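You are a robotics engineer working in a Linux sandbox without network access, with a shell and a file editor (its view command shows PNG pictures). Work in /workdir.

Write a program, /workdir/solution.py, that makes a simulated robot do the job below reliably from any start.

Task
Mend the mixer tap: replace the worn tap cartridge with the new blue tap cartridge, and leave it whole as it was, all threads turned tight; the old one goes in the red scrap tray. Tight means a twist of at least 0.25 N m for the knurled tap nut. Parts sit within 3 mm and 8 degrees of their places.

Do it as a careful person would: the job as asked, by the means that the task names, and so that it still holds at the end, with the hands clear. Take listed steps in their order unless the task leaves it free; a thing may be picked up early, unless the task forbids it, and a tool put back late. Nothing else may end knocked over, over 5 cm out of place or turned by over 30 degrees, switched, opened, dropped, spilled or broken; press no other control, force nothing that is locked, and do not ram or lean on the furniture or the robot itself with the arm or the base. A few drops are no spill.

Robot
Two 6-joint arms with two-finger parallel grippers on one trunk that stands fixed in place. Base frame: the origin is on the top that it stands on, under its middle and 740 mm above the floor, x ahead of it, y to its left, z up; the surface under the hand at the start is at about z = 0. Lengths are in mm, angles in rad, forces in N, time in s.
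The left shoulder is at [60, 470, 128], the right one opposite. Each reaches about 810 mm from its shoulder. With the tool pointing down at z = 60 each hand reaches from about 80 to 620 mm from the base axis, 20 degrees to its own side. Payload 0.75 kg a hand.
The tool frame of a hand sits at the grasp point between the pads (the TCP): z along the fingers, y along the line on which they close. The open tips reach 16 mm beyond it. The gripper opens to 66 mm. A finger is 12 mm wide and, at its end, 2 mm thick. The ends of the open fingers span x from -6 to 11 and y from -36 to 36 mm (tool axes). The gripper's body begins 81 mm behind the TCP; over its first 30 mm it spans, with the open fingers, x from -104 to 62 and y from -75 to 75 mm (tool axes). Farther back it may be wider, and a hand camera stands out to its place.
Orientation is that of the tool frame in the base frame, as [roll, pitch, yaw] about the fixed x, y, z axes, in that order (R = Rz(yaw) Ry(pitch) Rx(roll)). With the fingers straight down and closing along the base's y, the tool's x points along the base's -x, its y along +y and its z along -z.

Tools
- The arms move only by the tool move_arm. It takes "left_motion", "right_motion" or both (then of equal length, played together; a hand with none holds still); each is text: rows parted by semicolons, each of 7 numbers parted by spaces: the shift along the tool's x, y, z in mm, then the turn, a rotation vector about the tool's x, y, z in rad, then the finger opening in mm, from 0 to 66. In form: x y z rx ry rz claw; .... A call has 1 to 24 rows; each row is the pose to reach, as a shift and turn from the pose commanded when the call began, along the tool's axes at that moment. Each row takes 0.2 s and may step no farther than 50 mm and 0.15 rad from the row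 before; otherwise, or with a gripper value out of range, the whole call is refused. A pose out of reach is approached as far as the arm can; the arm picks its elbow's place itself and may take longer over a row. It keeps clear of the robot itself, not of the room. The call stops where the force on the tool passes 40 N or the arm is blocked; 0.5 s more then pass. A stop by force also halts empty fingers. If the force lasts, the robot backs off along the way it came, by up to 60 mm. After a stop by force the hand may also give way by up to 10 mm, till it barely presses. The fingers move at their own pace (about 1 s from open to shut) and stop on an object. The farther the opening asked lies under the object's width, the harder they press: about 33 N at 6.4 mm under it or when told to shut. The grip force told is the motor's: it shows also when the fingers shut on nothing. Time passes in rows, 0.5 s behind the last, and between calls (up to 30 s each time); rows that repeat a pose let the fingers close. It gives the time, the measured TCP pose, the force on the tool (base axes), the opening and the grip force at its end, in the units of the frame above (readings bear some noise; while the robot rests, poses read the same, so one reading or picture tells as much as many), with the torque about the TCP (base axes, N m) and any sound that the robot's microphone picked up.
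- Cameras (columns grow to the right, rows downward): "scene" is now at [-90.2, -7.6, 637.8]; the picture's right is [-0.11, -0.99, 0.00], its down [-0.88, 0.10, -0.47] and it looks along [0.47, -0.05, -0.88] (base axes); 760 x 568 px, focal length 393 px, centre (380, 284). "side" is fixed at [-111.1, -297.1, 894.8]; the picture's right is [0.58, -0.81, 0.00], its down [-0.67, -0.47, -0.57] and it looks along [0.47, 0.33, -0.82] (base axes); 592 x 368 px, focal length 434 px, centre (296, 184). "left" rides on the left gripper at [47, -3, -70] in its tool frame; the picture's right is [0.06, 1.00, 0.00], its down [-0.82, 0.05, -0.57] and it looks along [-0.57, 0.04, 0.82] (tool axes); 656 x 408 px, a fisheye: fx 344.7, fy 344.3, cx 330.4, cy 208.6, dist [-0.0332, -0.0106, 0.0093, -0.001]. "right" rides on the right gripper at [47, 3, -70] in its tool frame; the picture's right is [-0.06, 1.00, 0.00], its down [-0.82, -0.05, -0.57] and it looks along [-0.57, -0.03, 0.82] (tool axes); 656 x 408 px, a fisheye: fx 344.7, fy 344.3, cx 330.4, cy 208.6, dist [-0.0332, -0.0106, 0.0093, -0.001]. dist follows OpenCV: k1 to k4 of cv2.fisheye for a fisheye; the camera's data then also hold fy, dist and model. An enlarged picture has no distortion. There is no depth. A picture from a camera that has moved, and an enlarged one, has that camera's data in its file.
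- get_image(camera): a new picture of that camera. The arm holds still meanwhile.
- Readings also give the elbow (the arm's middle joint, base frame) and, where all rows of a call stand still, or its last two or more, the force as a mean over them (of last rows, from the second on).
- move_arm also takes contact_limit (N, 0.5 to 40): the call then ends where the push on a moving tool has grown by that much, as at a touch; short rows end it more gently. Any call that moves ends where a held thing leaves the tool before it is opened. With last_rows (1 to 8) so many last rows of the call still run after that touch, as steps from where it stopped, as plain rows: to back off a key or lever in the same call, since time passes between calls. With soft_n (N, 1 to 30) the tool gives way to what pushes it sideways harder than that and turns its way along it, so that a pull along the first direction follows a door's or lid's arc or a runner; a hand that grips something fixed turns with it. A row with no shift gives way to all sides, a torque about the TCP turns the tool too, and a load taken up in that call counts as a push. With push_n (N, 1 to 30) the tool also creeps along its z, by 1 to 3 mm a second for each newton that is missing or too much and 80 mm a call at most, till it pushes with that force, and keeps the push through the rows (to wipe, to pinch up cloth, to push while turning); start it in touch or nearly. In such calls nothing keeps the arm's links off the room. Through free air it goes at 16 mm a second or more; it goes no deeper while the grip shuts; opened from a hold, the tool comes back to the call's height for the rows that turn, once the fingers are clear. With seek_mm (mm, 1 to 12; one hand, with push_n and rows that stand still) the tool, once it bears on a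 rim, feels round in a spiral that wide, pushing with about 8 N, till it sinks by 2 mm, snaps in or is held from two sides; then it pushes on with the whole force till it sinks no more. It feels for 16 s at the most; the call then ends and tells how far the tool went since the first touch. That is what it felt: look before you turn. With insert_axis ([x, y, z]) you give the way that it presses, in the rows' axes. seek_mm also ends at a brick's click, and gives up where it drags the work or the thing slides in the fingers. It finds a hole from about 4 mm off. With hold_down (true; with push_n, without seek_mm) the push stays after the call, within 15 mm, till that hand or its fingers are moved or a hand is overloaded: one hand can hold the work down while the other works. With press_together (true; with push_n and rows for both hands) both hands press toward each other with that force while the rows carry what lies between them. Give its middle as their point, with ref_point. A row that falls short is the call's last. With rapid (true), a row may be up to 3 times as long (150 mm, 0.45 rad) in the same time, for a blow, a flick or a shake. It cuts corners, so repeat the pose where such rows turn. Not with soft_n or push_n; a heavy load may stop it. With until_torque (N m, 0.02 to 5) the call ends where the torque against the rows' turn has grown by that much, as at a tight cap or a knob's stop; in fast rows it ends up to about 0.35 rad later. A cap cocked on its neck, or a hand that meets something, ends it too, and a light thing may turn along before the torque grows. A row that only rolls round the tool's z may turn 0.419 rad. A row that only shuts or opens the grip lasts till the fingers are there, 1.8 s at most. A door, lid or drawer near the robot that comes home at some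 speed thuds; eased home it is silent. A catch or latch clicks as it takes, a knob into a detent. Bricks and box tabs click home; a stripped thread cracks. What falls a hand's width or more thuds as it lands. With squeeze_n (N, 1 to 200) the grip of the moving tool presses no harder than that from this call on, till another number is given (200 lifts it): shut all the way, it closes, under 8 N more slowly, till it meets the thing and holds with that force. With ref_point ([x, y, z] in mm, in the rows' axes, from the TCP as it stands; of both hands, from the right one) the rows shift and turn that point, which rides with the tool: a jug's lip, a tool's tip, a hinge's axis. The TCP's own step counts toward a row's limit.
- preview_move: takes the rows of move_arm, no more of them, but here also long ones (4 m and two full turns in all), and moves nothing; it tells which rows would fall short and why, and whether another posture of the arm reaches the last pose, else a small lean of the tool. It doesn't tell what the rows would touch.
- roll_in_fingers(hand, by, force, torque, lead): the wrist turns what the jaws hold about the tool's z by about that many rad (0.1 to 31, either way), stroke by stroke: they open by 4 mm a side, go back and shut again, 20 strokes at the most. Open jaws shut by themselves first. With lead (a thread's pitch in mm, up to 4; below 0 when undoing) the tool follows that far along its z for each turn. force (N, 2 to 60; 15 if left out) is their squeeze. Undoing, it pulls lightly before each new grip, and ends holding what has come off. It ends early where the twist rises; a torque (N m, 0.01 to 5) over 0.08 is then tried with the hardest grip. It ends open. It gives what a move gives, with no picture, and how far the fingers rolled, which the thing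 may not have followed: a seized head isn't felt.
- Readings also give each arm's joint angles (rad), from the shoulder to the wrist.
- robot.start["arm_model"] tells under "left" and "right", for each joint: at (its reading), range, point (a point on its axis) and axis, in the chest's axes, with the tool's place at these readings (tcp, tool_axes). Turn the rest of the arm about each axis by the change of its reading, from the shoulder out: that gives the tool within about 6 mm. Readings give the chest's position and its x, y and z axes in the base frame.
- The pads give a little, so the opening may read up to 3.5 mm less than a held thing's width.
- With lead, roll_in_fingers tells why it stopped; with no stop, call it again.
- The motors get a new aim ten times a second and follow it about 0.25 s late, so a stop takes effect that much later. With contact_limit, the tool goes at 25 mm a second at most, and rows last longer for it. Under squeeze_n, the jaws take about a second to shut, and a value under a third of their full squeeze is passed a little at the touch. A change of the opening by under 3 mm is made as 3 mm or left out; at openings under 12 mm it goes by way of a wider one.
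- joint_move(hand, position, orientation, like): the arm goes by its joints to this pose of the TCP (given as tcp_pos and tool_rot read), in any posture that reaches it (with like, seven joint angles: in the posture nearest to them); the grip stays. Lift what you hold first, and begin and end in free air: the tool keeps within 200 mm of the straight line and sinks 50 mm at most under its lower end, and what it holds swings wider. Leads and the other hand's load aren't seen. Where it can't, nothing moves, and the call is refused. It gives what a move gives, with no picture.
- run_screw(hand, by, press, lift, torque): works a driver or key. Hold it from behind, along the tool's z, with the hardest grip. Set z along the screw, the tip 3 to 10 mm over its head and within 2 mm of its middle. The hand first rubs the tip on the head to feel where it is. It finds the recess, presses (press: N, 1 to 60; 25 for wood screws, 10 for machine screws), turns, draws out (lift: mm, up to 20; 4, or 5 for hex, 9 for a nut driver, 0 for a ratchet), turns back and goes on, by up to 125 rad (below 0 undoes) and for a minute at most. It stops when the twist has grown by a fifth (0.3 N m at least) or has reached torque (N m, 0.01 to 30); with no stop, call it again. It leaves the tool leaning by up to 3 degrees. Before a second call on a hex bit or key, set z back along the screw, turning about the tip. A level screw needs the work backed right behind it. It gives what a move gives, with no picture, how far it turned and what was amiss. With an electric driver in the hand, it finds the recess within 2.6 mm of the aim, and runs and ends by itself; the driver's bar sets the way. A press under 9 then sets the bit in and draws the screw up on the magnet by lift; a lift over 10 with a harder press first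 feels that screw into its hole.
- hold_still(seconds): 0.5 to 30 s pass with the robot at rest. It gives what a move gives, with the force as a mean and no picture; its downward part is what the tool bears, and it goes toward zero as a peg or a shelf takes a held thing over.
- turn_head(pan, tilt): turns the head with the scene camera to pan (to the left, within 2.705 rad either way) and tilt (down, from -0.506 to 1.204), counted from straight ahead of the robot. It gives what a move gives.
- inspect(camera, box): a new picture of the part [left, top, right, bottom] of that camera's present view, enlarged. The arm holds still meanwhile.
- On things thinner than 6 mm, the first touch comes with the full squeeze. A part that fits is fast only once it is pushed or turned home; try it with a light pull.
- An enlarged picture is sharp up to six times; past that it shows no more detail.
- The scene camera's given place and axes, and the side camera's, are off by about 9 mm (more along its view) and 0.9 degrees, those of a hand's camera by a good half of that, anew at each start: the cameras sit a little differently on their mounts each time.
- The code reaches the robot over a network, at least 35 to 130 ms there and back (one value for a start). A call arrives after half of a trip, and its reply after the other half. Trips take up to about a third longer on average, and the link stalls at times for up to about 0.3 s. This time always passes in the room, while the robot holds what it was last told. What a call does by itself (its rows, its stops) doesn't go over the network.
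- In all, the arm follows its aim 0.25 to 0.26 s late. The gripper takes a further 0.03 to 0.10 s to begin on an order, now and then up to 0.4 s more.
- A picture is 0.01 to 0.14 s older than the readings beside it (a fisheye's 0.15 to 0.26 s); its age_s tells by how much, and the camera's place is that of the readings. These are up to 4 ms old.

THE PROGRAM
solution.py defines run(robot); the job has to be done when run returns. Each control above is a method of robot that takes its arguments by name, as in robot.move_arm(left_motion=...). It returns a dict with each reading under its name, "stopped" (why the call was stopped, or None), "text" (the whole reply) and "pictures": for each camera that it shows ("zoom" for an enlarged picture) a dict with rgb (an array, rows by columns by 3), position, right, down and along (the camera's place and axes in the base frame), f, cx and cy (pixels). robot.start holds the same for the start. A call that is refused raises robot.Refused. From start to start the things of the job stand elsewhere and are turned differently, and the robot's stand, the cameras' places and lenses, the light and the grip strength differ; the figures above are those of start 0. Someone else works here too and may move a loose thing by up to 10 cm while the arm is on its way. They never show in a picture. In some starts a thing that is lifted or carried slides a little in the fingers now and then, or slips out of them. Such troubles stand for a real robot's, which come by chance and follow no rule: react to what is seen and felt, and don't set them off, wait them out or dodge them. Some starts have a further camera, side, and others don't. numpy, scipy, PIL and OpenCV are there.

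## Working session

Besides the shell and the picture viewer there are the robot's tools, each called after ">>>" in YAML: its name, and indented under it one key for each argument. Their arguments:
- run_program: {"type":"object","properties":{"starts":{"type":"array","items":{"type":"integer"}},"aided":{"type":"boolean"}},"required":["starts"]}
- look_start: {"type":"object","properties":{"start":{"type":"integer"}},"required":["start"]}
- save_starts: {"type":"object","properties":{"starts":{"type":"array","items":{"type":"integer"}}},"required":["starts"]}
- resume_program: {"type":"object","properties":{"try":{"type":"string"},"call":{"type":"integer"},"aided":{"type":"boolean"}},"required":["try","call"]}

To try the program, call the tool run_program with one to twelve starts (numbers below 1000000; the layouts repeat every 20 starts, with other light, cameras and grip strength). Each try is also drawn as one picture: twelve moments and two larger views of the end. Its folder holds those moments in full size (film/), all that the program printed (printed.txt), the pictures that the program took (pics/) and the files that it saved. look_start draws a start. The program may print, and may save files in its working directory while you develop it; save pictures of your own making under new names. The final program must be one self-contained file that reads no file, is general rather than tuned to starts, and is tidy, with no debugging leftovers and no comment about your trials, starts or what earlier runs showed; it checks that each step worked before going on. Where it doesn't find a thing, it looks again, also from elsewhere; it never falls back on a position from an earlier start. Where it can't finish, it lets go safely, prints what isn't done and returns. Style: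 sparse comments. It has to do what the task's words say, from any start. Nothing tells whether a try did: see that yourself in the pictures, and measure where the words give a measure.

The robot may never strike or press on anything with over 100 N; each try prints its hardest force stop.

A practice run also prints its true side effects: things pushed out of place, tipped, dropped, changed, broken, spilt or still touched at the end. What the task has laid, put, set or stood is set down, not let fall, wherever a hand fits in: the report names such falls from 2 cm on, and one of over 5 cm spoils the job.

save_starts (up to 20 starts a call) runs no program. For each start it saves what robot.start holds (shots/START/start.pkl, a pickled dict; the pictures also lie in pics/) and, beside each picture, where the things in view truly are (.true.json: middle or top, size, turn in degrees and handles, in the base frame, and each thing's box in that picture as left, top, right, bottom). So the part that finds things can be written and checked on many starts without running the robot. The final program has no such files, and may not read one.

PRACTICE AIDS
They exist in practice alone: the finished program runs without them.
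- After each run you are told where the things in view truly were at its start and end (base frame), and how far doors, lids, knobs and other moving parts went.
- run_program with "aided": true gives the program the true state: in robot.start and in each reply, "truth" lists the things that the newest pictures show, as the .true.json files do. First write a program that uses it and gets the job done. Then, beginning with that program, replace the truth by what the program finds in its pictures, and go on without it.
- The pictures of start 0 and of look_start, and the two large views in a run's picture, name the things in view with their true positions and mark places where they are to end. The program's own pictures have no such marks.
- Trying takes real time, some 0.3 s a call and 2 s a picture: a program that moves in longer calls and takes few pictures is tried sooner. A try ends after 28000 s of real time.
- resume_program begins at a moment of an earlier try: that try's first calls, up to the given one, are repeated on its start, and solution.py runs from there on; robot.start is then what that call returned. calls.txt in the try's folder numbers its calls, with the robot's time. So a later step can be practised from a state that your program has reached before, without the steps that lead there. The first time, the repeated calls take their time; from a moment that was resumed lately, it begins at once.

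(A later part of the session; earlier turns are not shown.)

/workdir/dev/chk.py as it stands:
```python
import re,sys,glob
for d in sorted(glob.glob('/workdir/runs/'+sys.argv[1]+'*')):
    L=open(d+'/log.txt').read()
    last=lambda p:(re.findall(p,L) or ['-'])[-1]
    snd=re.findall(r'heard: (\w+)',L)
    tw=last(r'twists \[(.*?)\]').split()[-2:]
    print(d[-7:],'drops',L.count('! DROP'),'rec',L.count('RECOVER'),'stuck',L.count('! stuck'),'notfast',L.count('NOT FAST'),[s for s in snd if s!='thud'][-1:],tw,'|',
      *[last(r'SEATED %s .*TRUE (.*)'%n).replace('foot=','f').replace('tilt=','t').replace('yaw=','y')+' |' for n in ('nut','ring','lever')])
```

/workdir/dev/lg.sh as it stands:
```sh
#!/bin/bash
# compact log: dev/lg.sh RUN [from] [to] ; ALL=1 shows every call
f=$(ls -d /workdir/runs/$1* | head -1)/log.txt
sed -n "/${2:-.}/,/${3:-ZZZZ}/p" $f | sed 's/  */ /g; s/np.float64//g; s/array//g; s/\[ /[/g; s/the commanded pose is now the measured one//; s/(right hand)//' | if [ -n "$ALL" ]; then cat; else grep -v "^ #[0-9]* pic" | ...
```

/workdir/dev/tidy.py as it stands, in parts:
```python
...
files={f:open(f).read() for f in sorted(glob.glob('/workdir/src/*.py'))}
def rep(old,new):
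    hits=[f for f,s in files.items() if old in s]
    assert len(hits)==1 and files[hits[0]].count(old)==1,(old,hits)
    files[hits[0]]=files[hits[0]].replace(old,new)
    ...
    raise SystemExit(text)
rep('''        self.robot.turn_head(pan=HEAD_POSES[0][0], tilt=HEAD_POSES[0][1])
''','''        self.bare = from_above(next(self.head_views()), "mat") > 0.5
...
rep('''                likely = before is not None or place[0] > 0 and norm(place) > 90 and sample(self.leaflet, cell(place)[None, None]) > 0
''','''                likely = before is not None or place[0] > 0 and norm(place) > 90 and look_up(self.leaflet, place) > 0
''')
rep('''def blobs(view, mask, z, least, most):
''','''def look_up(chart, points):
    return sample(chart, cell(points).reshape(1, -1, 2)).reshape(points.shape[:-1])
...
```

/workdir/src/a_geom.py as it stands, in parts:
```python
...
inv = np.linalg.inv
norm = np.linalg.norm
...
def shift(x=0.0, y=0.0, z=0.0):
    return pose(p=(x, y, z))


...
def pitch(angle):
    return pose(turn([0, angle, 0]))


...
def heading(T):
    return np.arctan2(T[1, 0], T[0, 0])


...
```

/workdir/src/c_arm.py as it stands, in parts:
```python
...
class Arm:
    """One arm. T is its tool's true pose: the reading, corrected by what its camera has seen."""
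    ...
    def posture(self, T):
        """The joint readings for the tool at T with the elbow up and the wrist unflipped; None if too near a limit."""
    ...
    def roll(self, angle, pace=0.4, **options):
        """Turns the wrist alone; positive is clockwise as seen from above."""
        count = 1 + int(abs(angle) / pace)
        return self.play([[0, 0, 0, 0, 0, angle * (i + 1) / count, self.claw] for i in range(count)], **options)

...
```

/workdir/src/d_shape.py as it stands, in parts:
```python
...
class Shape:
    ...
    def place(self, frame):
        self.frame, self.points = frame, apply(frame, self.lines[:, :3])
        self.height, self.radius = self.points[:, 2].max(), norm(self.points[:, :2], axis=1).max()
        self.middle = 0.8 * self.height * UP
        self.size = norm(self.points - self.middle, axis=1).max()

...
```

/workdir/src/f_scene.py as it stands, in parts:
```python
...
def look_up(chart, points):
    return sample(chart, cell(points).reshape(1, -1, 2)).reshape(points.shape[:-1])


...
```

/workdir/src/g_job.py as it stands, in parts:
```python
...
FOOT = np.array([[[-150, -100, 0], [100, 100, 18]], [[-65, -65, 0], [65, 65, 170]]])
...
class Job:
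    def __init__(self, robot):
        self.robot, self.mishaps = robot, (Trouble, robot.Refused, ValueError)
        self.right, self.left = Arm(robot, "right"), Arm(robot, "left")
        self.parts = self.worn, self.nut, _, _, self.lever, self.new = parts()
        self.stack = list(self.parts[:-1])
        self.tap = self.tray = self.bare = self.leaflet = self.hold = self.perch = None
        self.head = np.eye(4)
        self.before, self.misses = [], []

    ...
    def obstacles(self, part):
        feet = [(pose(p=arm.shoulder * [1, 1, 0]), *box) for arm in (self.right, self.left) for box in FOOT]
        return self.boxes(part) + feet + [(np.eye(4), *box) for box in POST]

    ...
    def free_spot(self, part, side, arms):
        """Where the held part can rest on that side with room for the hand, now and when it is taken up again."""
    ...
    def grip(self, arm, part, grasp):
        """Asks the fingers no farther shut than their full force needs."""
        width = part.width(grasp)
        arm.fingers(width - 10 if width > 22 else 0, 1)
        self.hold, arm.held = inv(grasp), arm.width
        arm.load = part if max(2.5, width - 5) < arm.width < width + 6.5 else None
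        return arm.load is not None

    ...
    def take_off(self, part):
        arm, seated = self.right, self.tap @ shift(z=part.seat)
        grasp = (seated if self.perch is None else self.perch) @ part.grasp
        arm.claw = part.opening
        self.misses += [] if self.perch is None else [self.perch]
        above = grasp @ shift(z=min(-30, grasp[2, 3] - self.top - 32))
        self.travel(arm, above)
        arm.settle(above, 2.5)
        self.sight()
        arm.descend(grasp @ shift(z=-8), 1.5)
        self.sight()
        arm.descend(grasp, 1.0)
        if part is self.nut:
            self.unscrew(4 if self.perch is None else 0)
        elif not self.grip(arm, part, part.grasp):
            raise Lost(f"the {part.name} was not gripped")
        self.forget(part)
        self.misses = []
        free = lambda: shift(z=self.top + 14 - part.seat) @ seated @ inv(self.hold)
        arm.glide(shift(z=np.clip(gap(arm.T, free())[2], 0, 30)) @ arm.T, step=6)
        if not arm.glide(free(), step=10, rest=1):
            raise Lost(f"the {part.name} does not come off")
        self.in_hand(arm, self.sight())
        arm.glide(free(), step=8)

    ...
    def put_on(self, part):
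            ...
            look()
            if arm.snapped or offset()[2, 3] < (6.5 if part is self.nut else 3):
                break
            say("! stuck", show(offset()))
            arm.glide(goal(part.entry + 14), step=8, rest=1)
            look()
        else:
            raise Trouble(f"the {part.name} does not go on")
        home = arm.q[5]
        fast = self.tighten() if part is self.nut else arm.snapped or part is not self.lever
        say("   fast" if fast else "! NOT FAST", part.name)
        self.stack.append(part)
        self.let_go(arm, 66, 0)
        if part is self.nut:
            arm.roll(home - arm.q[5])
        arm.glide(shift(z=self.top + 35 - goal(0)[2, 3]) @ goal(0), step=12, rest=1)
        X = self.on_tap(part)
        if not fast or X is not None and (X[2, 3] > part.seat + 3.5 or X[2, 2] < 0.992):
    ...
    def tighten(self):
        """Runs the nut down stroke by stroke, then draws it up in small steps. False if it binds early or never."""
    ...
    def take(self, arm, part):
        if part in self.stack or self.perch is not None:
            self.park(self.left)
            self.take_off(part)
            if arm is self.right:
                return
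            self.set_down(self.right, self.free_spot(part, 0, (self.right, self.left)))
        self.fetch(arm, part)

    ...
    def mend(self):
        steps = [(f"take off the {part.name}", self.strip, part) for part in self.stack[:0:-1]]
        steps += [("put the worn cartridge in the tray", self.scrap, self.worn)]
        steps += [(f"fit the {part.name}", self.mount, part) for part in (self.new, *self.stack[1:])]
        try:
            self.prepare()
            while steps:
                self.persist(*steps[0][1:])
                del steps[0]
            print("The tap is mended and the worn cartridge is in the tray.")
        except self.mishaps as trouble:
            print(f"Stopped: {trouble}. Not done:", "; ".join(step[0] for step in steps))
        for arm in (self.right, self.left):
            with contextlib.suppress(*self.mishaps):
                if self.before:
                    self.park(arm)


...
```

>>> run_program:
  starts: [102,103,104,105,106,107,108,109,110,111,112,113]
  aided: true

```text
start 102: the program ran to its end; ended at 703 s after 592 calls; force stops 0; side effects: none; picture: runs/039_start102/film.png
truly, at the start (base frame, mm): blue tap cartridge middle [174.0, -222.0, 40.0], turned 169.0 degrees; chrome dome middle [200.0, -100.0, 131.0], turned -90.0 degrees; mixer lever middle [166.0, -100.0, 178.0], turned -90.0 degrees; red scrap tray top [170.0, 230.0, 4.0], turned -90.0 degrees; red scrap tray middle [170.0, 230.0, 13.0], turned -90.0 degrees; mixer tap leaflet middle [433.0, -46.0, 133.0], turned -93.0 degrees
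truly, at the end (base frame, mm): blue tap cartridge middle [198.0, -99.0, 140.0], turned -89.0 degrees; chrome dome middle [201.0, -100.0, 131.0], turned -91.0 degrees; mixer lever middle [166.0, -100.0, 178.0], turned -90.0 degrees; worn tap cartridge middle [156.0, 243.0, 44.0], turned -91.0 degrees; red scrap tray top [170.0, 230.0, 4.0], turned -90.0 degrees; red scrap tray middle [170.0, 230.0, 13.0], turned -90.0 degrees; mixer tap leaflet middle [433.0, -46.0, 133.0], turned -93.0 degrees
The tap is mended and the worn cartridge is in the tray.
calls 592

start 103: the program ran to its end; ended at 772 s after 580 calls; force stops 0; side effects: none; picture: runs/039_start103/film.png
truly, at the start (base frame, mm): blue tap cartridge middle [104.0, -254.0, 40.0], turned -64.0 degrees; chrome dome middle [250.0, -50.0, 131.0], turned -90.0 degrees; mixer lever middle [216.0, -50.0, 178.0], turned -90.0 degrees; red scrap tray top [220.0, 280.0, 4.0], turned -90.0 degrees; mixer tap leaflet middle [471.0, -128.0, 133.0], turned -103.0 degrees; red scrap tray middle [220.0, 280.0, 13.0], turned -90.0 degrees
truly, at the end (base frame, mm): blue tap cartridge middle [248.0, -50.0, 140.0], turned -89.0 degrees; chrome dome middle [251.0, -50.0, 131.0], turned -90.0 degrees; mixer lever middle [216.0, -50.0, 178.0], turned -90.0 degrees; worn tap cartridge middle [209.0, 294.0, 44.0], turned 1.0 degrees; red scrap tray top [220.0, 280.0, 4.0], turned -90.0 degrees; red scrap tray middle [220.0, 280.0, 13.0], turned -90.0 degrees; mixer tap leaflet middle [471.0, -128.0, 133.0], turned -103.0 degrees
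The tap is mended and the worn cartridge is in the tray.
calls 580

start 104: the program ran to its end; ended at 896 s after 676 calls; force stops 0; side effects: none; picture: runs/039_start104/film.png
truly, at the start (base frame, mm): blue tap cartridge middle [119.0, -328.0, 40.0], turned -171.0 degrees; chrome dome middle [250.0, -50.0, 131.0], turned -90.0 degrees; mixer lever middle [215.0, -50.0, 178.0], turned -90.0 degrees; red scrap tray top [220.0, 280.0, 4.0], turned -90.0 degrees; mixer tap leaflet middle [470.0, 3.0, 133.0], turned -88.0 degrees; red scrap tray middle [220.0, 280.0, 13.0], turned -90.0 degrees
truly, at the end (base frame, mm): blue tap cartridge middle [248.0, -50.0, 140.0], turned -90.0 degrees; chrome dome middle [249.0, -50.0, 131.0], turned -47.0 degrees; mixer lever middle [216.0, -53.0, 178.0], turned -86.0 degrees; worn tap cartridge middle [207.0, 284.0, 44.0], turned -90.0 degrees; red scrap tray top [220.0, 280.0, 4.0], turned -90.0 degrees; red scrap tray middle [220.0, 280.0, 13.0], turned -90.0 degrees
The tap is mended and the worn cartridge is in the tray.
calls 676

start 105: the program ran to its end; ended at 829 s after 662 calls; force stops 0; side effects: none; picture: runs/039_start105/film.png
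truly, at the start (base frame, mm): blue tap cartridge middle [127.0, -115.0, 40.0], turned 137.0 degrees; chrome dome middle [250.0, -150.0, 131.0], turned -90.0 degrees; mixer lever middle [216.0, -150.0, 178.0], turned -90.0 degrees; red scrap tray top [220.0, 180.0, 4.0], turned -90.0 degrees; mixer tap leaflet middle [474.0, -280.0, 133.0], turned -100.0 degrees; red scrap tray middle [220.0, 180.0, 13.0], turned -90.0 degrees
truly, at the end (base frame, mm): blue tap cartridge middle [248.0, -150.0, 140.0], turned -90.0 degrees; chrome dome middle [250.0, -150.0, 131.0], turned -89.0 degrees; mixer lever middle [216.0, -150.0, 178.0], turned -89.0 degrees; worn tap cartridge middle [213.0, 196.0, 44.0], turned 179.0 degrees; red scrap tray top [220.0, 180.0, 4.0], turned -90.0 degrees; mixer tap leaflet middle [474.0, -280.0, 133.0], turned -100.0 degrees; red scrap tray middle [220.0, 180.0, 13.0], turned -90.0 degrees
The tap is mended and the worn cartridge is in the tray.
calls 662

start 106: the program ran to its end; ended at 564 s after 466 calls; force stops 0; side effects: none; picture: runs/039_start106/film.png
truly, at the start (base frame, mm): blue tap cartridge middle [178.0, -224.0, 40.0], turned -26.0 degrees; chrome dome middle [200.0, -100.0, 131.0], turned -90.0 degrees; mixer lever middle [166.0, -100.0, 178.0], turned -90.0 degrees; red scrap tray top [170.0, 230.0, 4.0], turned -90.0 degrees; mixer tap leaflet middle [428.0, -59.0, 133.0], turned -83.0 degrees; red scrap tray middle [170.0, 230.0, 13.0], turned -90.0 degrees
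truly, at the end (base frame, mm): blue tap cartridge middle [198.0, -100.0, 140.0], turned -90.0 degrees; chrome dome middle [200.0, -101.0, 131.0], turned -90.0 degrees; mixer lever middle [166.0, -100.0, 178.0], turned -90.0 degrees; worn tap cartridge middle [155.0, 241.0, 44.0], turned -91.0 degrees; red scrap tray top [170.0, 230.0, 4.0], turned -90.0 degrees; red scrap tray middle [170.0, 230.0, 13.0], turned -90.0 degrees; mixer tap leaflet middle [428.0, -59.0, 133.0], turned -83.0 degrees
The tap is mended and the worn cartridge is in the tray.
calls 466

start 107: the program ran to its end; ended at 614 s after 516 calls; force stops 0; side effects: none; picture: runs/039_start107/film.png
truly, at the start (base frame, mm): blue tap cartridge middle [55.0, -275.0, 40.0], turned -77.0 degrees; chrome dome middle [200.0, -100.0, 131.0], turned -90.0 degrees; mixer lever middle [165.0, -100.0, 178.0], turned -90.0 degrees; red scrap tray top [170.0, 230.0, 4.0], turned -90.0 degrees; mixer tap leaflet middle [422.0, 11.0, 133.0], turned -72.0 degrees; red scrap tray middle [170.0, 230.0, 13.0], turned -90.0 degrees
truly, at the end (base frame, mm): blue tap cartridge middle [198.0, -100.0, 140.0], turned -91.0 degrees; chrome dome middle [200.0, -101.0, 131.0], turned -90.0 degrees; mixer lever middle [165.0, -100.0, 178.0], turned -90.0 degrees; worn tap cartridge middle [156.0, 238.0, 44.0], turned -90.0 degrees; red scrap tray top [170.0, 230.0, 4.0], turned -90.0 degrees; red scrap tray middle [170.0, 230.0, 13.0], turned -90.0 degrees
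The tap is mended and the worn cartridge is in the tray.
calls 516

start 108: the program ran to its end; ended at 304 s after 179 calls; force stops 0; side effects: none; picture: runs/039_start108/film.png
truly, at the start (base frame, mm): blue tap cartridge middle [232.0, -306.0, 40.0], turned -105.0 degrees; chrome dome middle [250.0, -50.0, 131.0], turned -90.0 degrees; mixer lever middle [216.0, -50.0, 178.0], turned -90.0 degrees; red scrap tray top [220.0, 280.0, 4.0], turned -90.0 degrees; mixer tap leaflet middle [511.0, -173.0, 133.0], turned -95.0 degrees; red scrap tray middle [220.0, 280.0, 13.0], turned -90.0 degrees
truly, at the end (base frame, mm): blue tap cartridge middle [232.0, -306.0, 40.0], turned -105.0 degrees; knurled tap nut middle [250.0, -50.0, 130.0], turned -90.0 degrees; chrome dome middle [267.0, -50.0, 164.0], turned -91.0 degrees; mixer lever middle [186.0, -217.0, 7.0], turned -89.0 degrees; red scrap tray top [220.0, 280.0, 4.0], turned -90.0 degrees; red scrap tray middle [220.0, 280.0, 13.0], turned -90.0 degrees; mixer tap leaflet middle [511.0, -173.0, 133.0], turned -95.0 degrees
Stopped: the dome is out of reach. Not done: take off the dome; take off the ring; take off the nut; put the worn cartridge in the tray; fit the blue cartridge; fit the nut; fit the ring; fit the dome; fit the lever
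calls 179

start 109: the program ran to its end; ended at 710 s after 558 calls; force stops 0; side effects: none; picture: runs/039_start109/film.png
truly, at the start (base frame, mm): blue tap cartridge middle [240.0, -188.0, 40.0], turned 80.0 degrees; chrome dome middle [250.0, -50.0, 131.0], turned -90.0 degrees; mixer lever middle [216.0, -50.0, 178.0], turned -90.0 degrees; red scrap tray top [220.0, 280.0, 4.0], turned -90.0 degrees; mixer tap leaflet middle [496.0, 47.0, 133.0], turned -109.0 degrees; red scrap tray middle [220.0, 280.0, 13.0], turned -90.0 degrees
truly, at the end (base frame, mm): blue tap cartridge middle [248.0, -50.0, 140.0], turned -89.0 degrees; chrome dome middle [251.0, -50.0, 131.0], turned -91.0 degrees; mixer lever middle [216.0, -49.0, 178.0], turned -91.0 degrees; worn tap cartridge middle [219.0, 287.0, 44.0], turned -89.0 degrees; red scrap tray top [220.0, 280.0, 4.0], turned -90.0 degrees; red scrap tray middle [220.0, 280.0, 13.0], turned -90.0 degrees
The tap is mended and the worn cartridge is in the tray.
calls 558

start 110: the program ran to its end; ended at 619 s after 478 calls; force stops 0; side effects: none; picture: runs/039_start110/film.png
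truly, at the start (base frame, mm): blue tap cartridge middle [117.0, -248.0, 40.0], turned 154.0 degrees; chrome dome middle [200.0, -100.0, 131.0], turned -90.0 degrees; mixer lever middle [165.0, -100.0, 178.0], turned -90.0 degrees; red scrap tray top [170.0, 230.0, 4.0], turned -90.0 degrees; mixer tap leaflet middle [422.0, -60.0, 133.0], turned -100.0 degrees; red scrap tray middle [170.0, 230.0, 13.0], turned -90.0 degrees
truly, at the end (base frame, mm): blue tap cartridge middle [198.0, -100.0, 140.0], turned -90.0 degrees; chrome dome middle [200.0, -99.0, 131.0], turned -90.0 degrees; mixer lever middle [166.0, -100.0, 178.0], turned -89.0 degrees; worn tap cartridge middle [155.0, 235.0, 44.0], turned -90.0 degrees; red scrap tray top [170.0, 230.0, 4.0], turned -90.0 degrees; red scrap tray middle [170.0, 230.0, 13.0], turned -90.0 degrees; mixer tap leaflet middle [422.0, -60.0, 133.0], turned -100.0 degrees
The tap is mended and the worn cartridge is in the tray.
calls 478

start 111: the program ran to its end; ended at 653 s after 527 calls; force stops 0; side effects: none; picture: runs/039_start111/film.png
truly, at the start (base frame, mm): blue tap cartridge middle [324.0, -282.0, 40.0], turned 14.0 degrees; chrome dome middle [250.0, -50.0, 131.0], turned -90.0 degrees; mixer lever middle [215.0, -50.0, 178.0], turned -90.0 degrees; red scrap tray top [220.0, 280.0, 4.0], turned -90.0 degrees; mixer tap leaflet middle [529.0, 25.0, 133.0], turned -83.0 degrees; red scrap tray middle [220.0, 280.0, 13.0], turned -90.0 degrees
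truly, at the end (base frame, mm): blue tap cartridge middle [248.0, -50.0, 140.0], turned -89.0 degrees; chrome dome middle [250.0, -50.0, 131.0], turned -90.0 degrees; mixer lever middle [215.0, -50.0, 178.0], turned -90.0 degrees; worn tap cartridge middle [208.0, 294.0, 44.0], turned -90.0 degrees; red scrap tray top [220.0, 280.0, 4.0], turned -90.0 degrees; red scrap tray middle [220.0, 280.0, 13.0], turned -90.0 degrees
The tap is mended and the worn cartridge is in the tray.
calls 527

start 112: the program ran to its end; ended at 976 s after 641 calls; force stops 0; side effects: none; picture: runs/039_start112/film.png
truly, at the start (base frame, mm): blue tap cartridge middle [252.0, -271.0, 40.0], turned 23.0 degrees; chrome dome middle [250.0, -50.0, 131.0], turned -90.0 degrees; mixer lever middle [216.0, -50.0, 178.0], turned -90.0 degrees; red scrap tray top [220.0, 280.0, 4.0], turned -90.0 degrees; mixer tap leaflet middle [521.0, 1.0, 133.0], turned -101.0 degrees; red scrap tray middle [220.0, 280.0, 13.0], turned -90.0 degrees
truly, at the end (base frame, mm): blue tap cartridge middle [248.0, -49.0, 140.0], turned -89.0 degrees; chrome dome middle [250.0, -49.0, 131.0], turned -91.0 degrees; mixer lever middle [216.0, -50.0, 178.0], turned -90.0 degrees; worn tap cartridge middle [207.0, 289.0, 44.0], turned -89.0 degrees; red scrap tray top [220.0, 280.0, 4.0], turned -90.0 degrees; red scrap tray middle [220.0, 280.0, 13.0], turned -90.0 degrees
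The tap is mended and the worn cartridge is in the tray.
calls 641

start 113: the program ran to its end; ended at 592 s after 490 calls; force stops 0; side effects: none; picture: runs/039_start113/film.png
truly, at the start (base frame, mm): blue tap cartridge middle [237.0, -239.0, 40.0], turned 34.0 degrees; chrome dome middle [200.0, -100.0, 131.0], turned -90.0 degrees; mixer lever middle [165.0, -100.0, 178.0], turned -90.0 degrees; red scrap tray top [170.0, 230.0, 4.0], turned -90.0 degrees; mixer tap leaflet middle [440.0, 20.0, 133.0], turned -96.0 degrees; red scrap tray middle [170.0, 230.0, 13.0], turned -90.0 degrees
truly, at the end (base frame, mm): blue tap cartridge middle [198.0, -100.0, 140.0], turned -89.0 degrees; chrome dome middle [199.0, -101.0, 131.0], turned -89.0 degrees; mixer lever middle [165.0, -100.0, 178.0], turned -90.0 degrees; worn tap cartridge middle [154.0, 240.0, 44.0], turned -91.0 degrees; red scrap tray top [170.0, 230.0, 4.0], turned -90.0 degrees; red scrap tray middle [170.0, 230.0, 13.0], turned -90.0 degrees
The tap is mended and the worn cartridge is in the tray.
calls 490
```

```bash
cd /workdir; python dev/chk.py 039 | cut -c1-200; dev/lg.sh 039_start104 "PUT ON lever" | cut -c1-190 | tail -42
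```

```text
tart102 drops 3 rec 2 stuck 0 notfast 0 ['snap'] ['0.42', '0.49'] | c=0 0 130 f117 y-40 t0 | c=0 1 148 f144 y-30 t0 | c=-34 0 178 f167 y0 t0 |
tart103 drops 4 rec 4 stuck 0 notfast 0 ['snap'] ['0.44', '0.56'] | c=0 0 130 f117 y-47 t0 | c=0 0 148 f144 y0 t0 | c=-34 0 178 f167 y0 t0 |
tart104 drops 4 rec 4 stuck 3 notfast 0 ['snap'] ['0.45', '0.47'] | c=0 0 130 f117 y-79 t0 | c=0 0 148 f144 y1 t0 | c=-34 -3 178 f167 y4 t0 |
tart105 drops 2 rec 2 stuck 0 notfast 0 ['snap'] ['0.45', '0.5'] | c=0 0 130 f117 y45 t0 | c=0 0 148 f144 y0 t0 | c=-34 0 178 f167 y1 t0 |
tart106 drops 1 rec 0 stuck 0 notfast 0 ['snap'] ['0.4', '0.53'] | c=0 0 130 f117 y-95 t0 | c=-1 0 148 f144 y0 t0 | c=-34 0 178 f167 y0 t0 |
tart107 drops 2 rec 2 stuck 0 notfast 0 ['snap'] ['0.38', '0.51'] | c=0 0 130 f117 y-105 t0 | c=0 0 148 f144 y0 t0 | c=-35 0 178 f167 y0 t0 |
tart108 drops 1 rec 6 stuck 0 notfast 0 ['pop'] ['-'] | - | - | - |
tart109 drops 2 rec 2 stuck 2 notfast 0 ['snap'] ['0.33', '0.53'] | c=0 0 130 f117 y-105 t0 | c=0 0 148 f144 y-102 t180 | c=-34 1 178 f167 y-1 t0 |
tart110 drops 1 rec 0 stuck 1 notfast 0 ['snap'] ['0.38', '0.45'] | c=0 0 130 f117 y-90 t0 | c=0 0 148 f144 y0 t0 | c=-34 0 178 f167 y1 t0 |
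tart111 drops 3 rec 1 stuck 1 notfast 0 ['snap'] ['0.39', '0.52'] | c=0 0 130 f117 y-105 t0 | c=1 1 148 f144 y2 t0 | c=-35 0 178 f167 y0 t0 |
tart112 drops 2 rec 1 stuck 1 notfast 0 ['snap'] ['0.43', '0.45'] | c=0 0 130 f117 y-103 t0 | c=0 0 148 f144 y1 t0 | c=-34 0 178 f167 y0 t0 |
tart113 drops 1 rec 1 stuck 0 notfast 0 ['snap'] ['0.25', '0.46'] | c=0 0 130 f117 y-75 t0 | c=-1 0 148 f144 y0 t0 | c=-35 0 178 f167 y0 t0 |
 on table lever [142.4 -180.5 0.5 | 0.7 1.0 -1.0] 0.64 TRUE c=105 -179 7 foot=-13 yaw=0 tilt=11
! DROP lever [-106.8 -134.2 48.3 | 10.9 -1.2 178.4] -0.0
! RECOVER lever the lever slipped out of the fingers [-109.7 -132.9 46.3 | 10.6 -1.5 178.5]
search lever [135.23 -178.52 20. ] 0.02 0.32 0.15 0.38 0.26 0.25 [150.1 -181.6 0.0 | 0.0 0.0 -179.5] TRUE c=99 -178 7 foot=-13 yaw=3 tilt=11
search lever [101.43 -178.22 20. ] 0.02 0.66 0.16 0.48 0.34 0.29 [135.7 -179.9 0.0 | 0.0 0.0 1.2] TRUE c=99 -178 7 foot=-13 yaw=3 tilt=11
 preview 12 right hand would fall short: row 1 (row 1: joint 5 at its end (1 is at the shoulder); short by 4.0 mm and 0.0 rad; another posture of the arm reaches the last pose)
 grasp right [0.0 0.0 0.0 | -0.0 0.0 0.0] 0 0 46.0
 on table lever [136.2 -177.2 0.6 | -0.2 0.3 2.5] 0.65 TRUE c=99 -178 7 foot=-13 yaw=3 tilt=11
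 on table lever [136.8 -177.5 -0.1 | -0.4 0.9 2.2] 0.65 TRUE c=99 -178 7 foot=-13 yaw=3 tilt=11
 on table lever [136.9 -177.3 -0.6 | 1.0 1.1 2.2] 0.56 TRUE c=99 -178 7 foot=-13 yaw=3 tilt=11
 in hand lever [0.4 -0.5 0.8 | -1.0 0.2 -1.0] 0.58 at [-112.1 -137.7 23.0 | -11.3 2.5 1.3] TRUE c=-149 -139 28 foot=8 yaw=1 tilt=11 [0.58]
 #617 t=797.6 r 14 [-159.39 111.55 -159.79 -0.04 0.2 0.05 20. ] p=[155.7, -178.2, 125.2] w=20.3 g=0.1 F=[-0.5, 1.0, 0.4] T=[-0.1, -0.01, 0.02] stopped in row 5 : the held thing left the tool
! RECOVER lever the lever slipped out of the fingers [-102.4 -123.5 122.9 | 9.7 -1.4 -178.9]
search lever [106.77 -185.5 20. ] 0.02 0.66 0.15 0.48 0.32 0.30 [143.2 -183.9 0.0 | 0.0 0.0 3.8] TRUE c=107 -185 7 foot=-13 yaw=3 tilt=11
 grasp right [0.0 0.0 0.0 | -0.0 0.0 0.0] 0 0 46.0
 on table lever [144.8 -184.9 0.2 | -0.2 0.3 2.5] 0.67 TRUE c=107 -185 7 foot=-13 yaw=3 tilt=11
 on table lever [144.5 -184.8 -0.1 | 0.1 0.5 2.6] 0.64 TRUE c=107 -185 7 foot=-13 yaw=3 tilt=11
 on table lever [144.9 -184.6 -0.6 | 0.7 1.0 2.4] 0.57 TRUE c=107 -185 7 foot=-13 yaw=3 tilt=11
 in hand lever [-1.0 -0.0 2.1 | -0.7 -0.0 -0.1] 0.64 at [-105.6 -143.8 25.6 | -11.1 1.8 1.8] TRUE c=-141 -146 29 foot=9 yaw=2 tilt=11 [0.64]
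 sight jump [0.07 -1.18 0.01]
 in hand lever [-1.3 0.0 1.4 | 0.8 -0.0 -0.1] 0.66 at [-0.8 -0.2 212.2 | 1.2 -0.7 0.1] TRUE c=-35 0 223 foot=212 yaw=0 tilt=1 [0.66]
 sight jump [-0.04 -1.27 0.79]
 in hand lever [-1.2 0.2 1.2 | 1.0 -0.1 0.0] 0.69 at [0.0 0.3 185.2 | 0.4 0.4 0.2] TRUE c=-35 0 195 foot=184 yaw=0 tilt=1 [0.69]
 lined up [-0.4 -0.0 13.8 | 0.1 0.1 -0.1]
 pressed [-0.9 0.6 13.0 | -1.4 -2.4 -0.3] [1. 1.2 16.3]
 sight jump [0.25 -0.3 -0.5 ]
 in hand lever [-1.2 0.1 1.3 | 1.0 0.0 0.0] 0.66 at [-0.8 0.6 179.5 | -1.3 -2.3 -0.2] TRUE c=-36 0 189 foot=175 yaw=-1 tilt=4 [0.66]
! stuck [-0.8 0.6 12.5 | -1.3 -2.3 -0.2]
 sight jump [-0.41 -1.88 -0.15]
 in hand lever [-1.2 0.2 1.2 | 0.9 -0.1 0.1] 0.66 at [0.2 -0.3 178.2 | 0.3 0.9 0.3] TRUE c=-35 0 189 foot=177 yaw=0 tilt=1 [0.66]
 sight jump [0.36 -0.52 -0.01]
 in hand lever [-1.1 0.2 1.1 | 1.1 -0.2 0.0] 0.67 at [0.4 0.7 185.5 | 0.2 -0.2 -0.1] TRUE c=-35 1 196 foot=184 yaw=0 tilt=1 [0.67]
 lined up [0.3 -0.1 15.6 | 0.2 -0.0 -0.1]
 #667 t=877.1 r 6 [0. 0. 0. 0. 0. 0. 20.] {'push_n': 18, 'insert_axis': ([0.04, 0.05, 1. ]), 'seek_mm': 3} p=[258.0, -54.2, 184.3] w=31.1 g=32.1 F=[-13.9, 3.2, 5.9] T=[0.04, 0.05, -0.11] the
 #668 t=878.9 r 6 [0. 0. 0. 0. 0. 0. 20.] {'push_n': 18, 'insert_axis': ([0.04, -0.01, 1. ])} p=[257.8, -54.7, 182.4] w=31.5 g=31.9 F=[-12.7, 7.3, 16.5] T=[-0.5, 0.21, -0.01] heard: snap
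 pressed [0.8 1.1 -1.2 | 0.3 -4.1 5.2] [-12.7 7.3 16.5]
 pressed [0.8 1.3 -1.4 | 0.3 -4.2 5.2] [-13.8 7.3 19.7]
 sight jump [-0.13 -0.24 0.25]
 in hand lever [-0.3 0.5 0.3 | 2.0 -0.2 -0.4] 0.48 at [1.4 0.9 165.0 | 1.2 -4.0 4.9] TRUE c=-34 -3 178 foot=167 yaw=4 tilt=0 [0.48, 0.34, 0.38]
 fast lever
 sight jump [0.5 0.62 -0.39]
 SEATED lever [0.6 -0.7 1.1 | -0.4 0.1 4.0] 0.69 TRUE c=-34 -3 178 foot=167 yaw=4 tilt=0
```

```bash
cd /workdir && dev/lg.sh 039_start108 "TAKE OFF dome" | cut -c1-190 | head -60
```

```text
TAKE OFF dome
 sight jump [0.83 0.19 -0.37]
 sight jump [0.11 -0.13 0.47]
! DROP dome [6.4 -3.3 242.2 | -0.1 0.0 178.9] -0.26
! RECOVER dome the dome slipped out of the fingers [2.5 0.2 238.4 | 14.2 -0.4 179.8]
 sight jump [0.52 0. -1.68]
 SEATED dome [0.8 -0.1 -2.9 | 1.1 0.5 -0.0] 0.39 TRUE c=17 0 164 foot=124 yaw=-1 tilt=30
search dome [201.8 -190.43 20. ] 0.02 0.01 0.04 0.02 [186.3 -185.2 0.0 | 0.0 0.0 -67.5] TRUE c=268 -53 164 foot=124 yaw=-1 tilt=30
search dome [432.55 -88.09 20. ] 0.02 0.04 0.07 0.05 [445.3 -59.8 0.0 | 0.0 0.0 -91.8] TRUE c=268 -53 164 foot=124 yaw=-1 tilt=30
search dome [199.36 -245.94 20. ] 0.02 0.03 0.07 0.03 [181.5 -259.0 0.0 | 0.0 0.0 82.9] TRUE c=268 -53 164 foot=124 yaw=-1 tilt=30
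search dome [199.15 -188.51 20. ] 0.02 0.03 0.06 0.05 [172.8 -184.2 0.0 | 0.0 0.0 -71.3] TRUE c=268 -53 164 foot=124 yaw=-1 tilt=30
search dome [432.98 -86.97 20. ] 0.02 0.04 0.09 0.04 [393.3 -52.1 0.0 | 0.0 0.0 -68.5] TRUE c=268 -53 164 foot=124 yaw=-1 tilt=30
search dome [204.34 -243.48 20. ] 0.02 0.02 0.10 0.01 [167.9 -224.1 0.0 | 0.0 0.0 -1.8] TRUE c=268 -53 164 foot=124 yaw=-1 tilt=30
search dome [194.78 -191.24 20. ] 0.02 0.02 0.06 0.02 [172.8 -184.9 0.0 | 0.0 0.0 -61.4] TRUE c=268 -53 164 foot=124 yaw=-1 tilt=30
search dome [433.66 -57.7 20. ] 0.02 0.02 0.09 0.04 [444.3 -21.0 0.0 | 0.0 0.0 -87.6] TRUE c=268 -53 164 foot=124 yaw=-1 tilt=30
search dome [197.69 -245.82 20. ] 0.02 0.04 0.06 0.01 [178.4 -205.7 0.0 | 0.0 0.0 -77.6] TRUE c=268 -53 164 foot=124 yaw=-1 tilt=30
search dome [103.96 -371.19 20. ] 0.04 0.18 0.68 0.17 [84.0 -376.8 0.0 | 0.0 0.0 -44.8] TRUE c=268 -53 164 foot=124 yaw=-1 tilt=30
! RECOVER dome the dome is out of reach [27.8 -354.7 295.1 | -0.3 0.8 179.8]
 sight jump [-0.28 0.04 0.08]
 SEATED dome [2.4 -0.4 37.1 | 28.5 -0.6 0.0] 0.77 TRUE c=17 0 164 foot=124 yaw=-1 tilt=30
! RECOVER dome the right arm does not reach far enough [1.5 -0.6 256.1 | -0.2 -0.7 -179.8]
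 sight jump [-0.01 0.73 -0.03]
 SEATED dome [0.7 -0.0 1.0 | 1.0 0.4 -0.0] 0.35 TRUE c=17 0 164 foot=124 yaw=-1 tilt=30
search dome [200.4 -245.68 20. ] 0.02 0.02 0.07 0.03 [209.2 -203.2 0.0 | 0.0 0.0 -88.0] TRUE c=268 -53 164 foot=124 yaw=-1 tilt=30
search dome [207.58 -189.91 20. ] 0.02 0.01 0.06 0.04 [174.5 -188.6 0.0 | 0.0 0.0 -79.1] TRUE c=268 -53 164 foot=124 yaw=-1 tilt=30
search dome [432.1 -89.63 20. ] 0.02 0.03 0.07 0.04 [443.4 -57.0 0.0 | 0.0 0.0 -85.3] TRUE c=268 -53 164 foot=124 yaw=-1 tilt=30
search dome [206.15 -243.74 20. ] 0.02 0.01 0.11 0.02 [172.8 -226.4 0.0 | 0.0 0.0 -0.1] TRUE c=268 -53 164 foot=124 yaw=-1 tilt=30
search dome [196.78 -188.86 20. ] 0.02 0.02 0.06 0.02 [180.9 -177.4 0.0 | 0.0 0.0 -53.1] TRUE c=268 -53 164 foot=124 yaw=-1 tilt=30
search dome [433.09 -86.86 20. ] 0.02 0.06 0.05 0.05 [408.7 -68.7 0.0 | 0.0 0.0 0.5] TRUE c=268 -53 164 foot=124 yaw=-1 tilt=30
search dome [196.44 -245.63 20. ] 0.02 0.04 0.06 0.03 [169.8 -206.2 0.0 | 0.0 0.0 -77.0] TRUE c=268 -53 164 foot=124 yaw=-1 tilt=30
search dome [193.79 -191.25 20. ] 0.02 0.02 0.09 0.04 [187.1 -165.7 0.0 | 0.0 0.0 -86.6] TRUE c=268 -53 164 foot=124 yaw=-1 tilt=30
search dome [433.7 -57.3 20. ] 0.02 0.03 0.08 0.03 [445.0 -83.3 0.0 | 0.0 0.0 88.6] TRUE c=268 -53 164 foot=124 yaw=-1 tilt=30
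search dome [103.78 -369.93 20. ] 0.04 0.18 0.69 0.22 [127.1 -419.2 0.0 | 0.0 0.0 135.3] TRUE c=268 -53 164 foot=124 yaw=-1 tilt=30
! RECOVER dome the dome is out of reach [27.7 -353.9 296.0 | -0.4 0.8 179.5]
 sight jump [0.07 -0.38 -0.15]
 SEATED dome [2.4 -0.4 37.1 | 28.5 -0.6 0.0] 0.79 TRUE c=17 0 164 foot=124 yaw=-1 tilt=30
! RECOVER dome the right arm does not reach far enough [2.1 -0.3 253.0 | -0.3 -0.7 -180.0]
 sight jump [0. 0.51 0.39]
 SEATED dome [2.5 -0.3 37.3 | 28.5 -0.6 0.0] 0.75 TRUE c=17 0 164 foot=124 yaw=-1 tilt=30
! RECOVER dome the right arm does not reach far enough [2.2 2.3 248.9 | -0.2 -1.1 179.9]
 sight jump [0.64 -0.05 -0.1 ]
 SEATED dome [0.6 0.0 0.8 | -0.7 0.4 0.0] 0.35 TRUE c=17 0 164 foot=124 yaw=-1 tilt=30
search dome [200.69 -246.12 20. ] 0.02 0.03 0.08 0.02 [162.4 -226.5 0.0 | 0.0 0.0 1.5] TRUE c=268 -53 164 foot=124 yaw=-1 tilt=30
search dome [205.36 -189.98 20. ] 0.02 0.03 0.06 0.03 [175.4 -188.6 0.0 | 0.0 0.0 -77.5] TRUE c=268 -53 164 foot=124 yaw=-1 tilt=30
search dome [432.4 -90.27 20. ] 0.02 0.04 0.08 0.04 [443.8 -62.3 0.0 | 0.0 0.0 -86.1] TRUE c=268 -53 164 foot=124 yaw=-1 tilt=30
search dome [205.95 -243.85 20. ] 0.02 0.01 0.07 0.01 [155.6 -225.6 0.0 | 0.0 0.0 5.3] TRUE c=268 -53 164 foot=124 yaw=-1 tilt=30
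search dome [200.7 -187.8 20. ] 0.02 0.02 0.05 0.04 [176.8 -180.2 0.0 | 0.0 0.0 -63.1] TRUE c=268 -53 164 foot=124 yaw=-1 tilt=30
search dome [433.21 -86.17 20. ] 0.02 0.06 0.10 0.06 [392.5 -51.2 0.0 | 0.0 0.0 -70.4] TRUE c=268 -53 164 foot=124 yaw=-1 tilt=30
search dome [196.61 -244.9 20. ] 0.02 0.04 0.06 0.02 [166.6 -208.5 0.0 | 0.0 0.0 -71.7] TRUE c=268 -53 164 foot=124 yaw=-1 tilt=30
search dome [195.03 -191.18 20. ] 0.02 0.01 0.05 0.03 [176.8 -186.5 0.0 | 0.0 0.0 -64.6] TRUE c=268 -53 164 foot=124 yaw=-1 tilt=30
search dome [433.39 -58.12 20. ] 0.02 0.04 0.07 0.05 [444.0 -86.8 0.0 | 0.0 0.0 85.7] TRUE c=268 -53 164 foot=124 yaw=-1 tilt=30
search dome [104.11 -369.76 20. ] 0.04 0.16 0.74 0.20 [84.2 -376.6 0.0 | 0.0 0.0 -45.0] TRUE c=268 -53 164 foot=124 yaw=-1 tilt=30
```

```bash
cd /workdir && cp -r src dev/src_v13 && cat > dev/p1.py <<'E'
exec(open('/workdir/dev/tidy.py').read().split("rep('''        self.robot.turn_head")[0])
rep('''                likely = before is not None or place[0] > 0 and norm(place) > 90 and look_up(self.leaflet, place) > 0
                if likely and norm(place - self.tap[:3, 3]) < 600 and all(norm(place - p) > 20 for p in places):
                    places.append(place)
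''','''                on_robot = norm(place) < 90 or any(norm((place - arm.shoulder)[:2]) < 150 for arm in self.arms)
                likely = before is not None or place[0] > 0 and not on_robot and look_up(self.leaflet, place) > 0
                if likely and norm(place - self.tap[:3, 3]) < 600 and all(norm(place - p) > 20 for p in places):
                    places.append(place)
''')
rep('''        self.right, self.left = Arm(robot, "right"), Arm(robot, "left")
''','''        self.arms = self.right, self.left = Arm(robot, "right"), Arm(robot, "left")
''')
rep('''for arm in (self.right, self.left) for box in FOOT]''','''for arm in self.arms for box in FOOT]''')
rep('''        for arm in (self.right, self.left):
            with contextlib''','''        for arm in self.arms:
            with contextlib''')
rep('''self.free_spot(part, 0, (self.right, self.left)))''','''self.free_spot(part, 0, self.arms))''')
rep('''        grasp = (seated if self.perch is None else self.perch) @ part.grasp
        arm.claw = part.opening
''','''        spot = seated if self.perch is None else self.perch
        grasps = [spot @ part.grasp @ pitch(lean) for lean in (0, 0.25, -0.25, 0.5, -0.5)]
        grasp = next((T for T in grasps if arm.posture(T @ shift(z=-60)) is not None), grasps[0])
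        arm.claw = part.opening
''')
rep('''        elif not self.grip(arm, part, part.grasp):
''','''        elif not self.grip(arm, part, inv(spot) @ grasp):
''')
rep('''        home = arm.q[5]
        fast = self.tighten()''','''        if not part.round and abs(heading(offset())) > 0.035:
            arm.roll(heading(offset()))
        home = arm.q[5]
        fast = self.tighten()''')
for f,s in files.items(): open(f,'w').write(s)
E
python dev/p1.py; cat dev/main.py; grep -n "^ *#66[0-9]\|^ *#67[0-9]" runs/039_start104/log.txt | cut -c1-110; grep -n -B3 -A3 "RECOVER dome the dome is out" runs/039_start108/log.txt | head -12 | cut -c1-120
```

```text
def run(robot):
    replay = ()
    if REPLAY:
        import glob
        replay = records(glob.glob(f"/workdir/runs/{REPLAY[0]}*")[0] + "/record.pkl")[:REPLAY[1] + 1]
    spy = Spy(robot, replay)
    try:
        spy.job = Job(spy)
        spy.job.mend()
        print("calls", spy.n)
    except Exception:
        say(traceback.format_exc()); print(traceback.format_exc()[-600:])
888:  #660 pic {'camera': 'right', 'box': [110, 0, 550, 240]}
891:  #661 t=854.9 r 1 [-0.11 -0.54 -9.22 -0.02 -0.01  0.01 20.  ]  p=[256.7, -55.7, 201.7] w=31.1 g=31.9 F=[-
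892:  #662 t=855.7 r 1 [-0.87  0.69 -3.04 -0.02 -0.01 -0.   20.  ]  p=[257.8, -53.5, 201.7] w=31.1 g=31.5 F=[4
893:  #663 t=856.5 r 1 [ 0.26 -1.41 -2.99 -0.   -0.   -0.   20.  ]  p=[257.5, -54.1, 202.8] w=31.1 g=32.4 F=[2
894:  #664 pic {'camera': 'right', 'box': [110, 0, 550, 240]}
897:  #665 t=857.7 r 1 [ 0.51 -0.61  1.93  0.   -0.   -0.   20.  ]  p=[257.6, -54.4, 203.1] w=31.1 g=32.1 F=[3
898:  #666 t=858.5 r 1 [ 0.61 -0.3   2.21  0.   -0.   -0.   20.  ]  p=[257.4, -54.9, 200.0] w=31.1 g=32.2 F=[4
900:  #667 t=877.1 r 6 [ 0.  0.  0.  0.  0.  0. 20.] {'push_n': 18, 'insert_axis': array([0.04, 0.05, 1.  ]), 
901:  #668 t=878.9 r 6 [ 0.  0.  0.  0.  0.  0. 20.] {'push_n': 18, 'insert_axis': array([ 0.04, -0.01,  1.  ]
903:  #669 t=880.6 r 6 [ 0.  0.  0.  0.  0.  0. 20.] {'push_n': 18, 'insert_axis': array([ 0.05, -0.02,  1.  ]
905:  #670 pic {'camera': 'right', 'box': [110, 0, 550, 240]}
909:  #671 t=883.4 r 2 [ 0.  0.  0.  0.  0.  0. 66.]  p=[303.5, -80.9, 168.5] w=66.1 g=0.1 F=[1.4, 0.8, 1.9] T
910:  #672 t=885.6 r 8 [ 44.23  26.91 -16.95  -0.05   0.01  -0.1   66.  ]  p=[258.0, -55.1, 170.3] w=66.1 g=0.
911:  #673 t=887.8 r 8 [ -0.     0.91 -54.15   0.05  -0.03   0.09  66.  ]  p=[253.8, -56.2, 232.2] w=66.1 g=0.
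912:  #674 t=888.8 r 2 [-0.59  2.38  0.06  0.02  0.04  0.01 66.  ]  p=[252.3, -52.6, 232.0] w=66.1 g=0.1 F=[-3
913:  #675 pic {'camera': 'right', 'box': [110, 0, 550, 240]}
916:  #676 t=896.3 r 16 [ -19.75 -369.96  -52.55    0.01    0.05    0.02   66.  ]  p=[281.5, -420.1, 295.4] w=
128-  #99 t=147.3 r turn_head  {'pan': -0.25, 'tilt': 1.1} p=[290.4, -411.9, 295.9] w=65.9 g=0.0 F=[-1.1, -0.2, -2.8] T=
129-  #100 t=148.4 r hold_still  {'seconds': 0.5} p=[290.4, -411.9, 296.0] w=65.9 g=0.2 F=[-0.6, -0.6, -2.1] T=[0.02, -0
130-  #101 pic {'camera': 'scene'}
131:! RECOVER dome the dome is out of reach [27.8 -354.7 295.1 | -0.3 0.8 179.8]
132-  #102 t=150.1 r 2 [ 0.  0.  0.  0.  0.  0. 66.]  p=[290.4, -411.9, 296.3] w=65.9 g=0.0 F=[-0.1, 0.0, -1.7] T=[0.05,
133-  #103 t=151.1 r 2 [ 0.21  0.06  0.91  0.    0.    0.   66.  ]  p=[290.5, -411.9, 296.3] w=65.9 g=0.0 F=[0.6, 0.9, -
134-  #104 t=151.8 r 1 [ 0.06 -0.51 -9.99 -0.    0.    0.   66.  ]  p=[288.9, -412.4, 305.3] w=65.9 g=0.1 F=[-3.1, -1.2,
--
179-  #134 t=216.4 r turn_head  {'pan': -0.25, 'tilt': 1.1} p=[290.1, -411.7, 297.0] w=65.9 g=0.1 F=[-0.9, -1.0, -1.3] T
180-  #135 t=217.5 r hold_still  {'seconds': 0.5} p=[290.1, -411.8, 297.2] w=65.9 g=0.1 F=[0.2, -0.6, -2.1] T=[0.08, -0.
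181-  #136 pic {'camera': 'scene'}
182:! RECOVER dome the dome is out of reach [27.7 -353.9 296.0 | -0.4 0.8 179.5]
```

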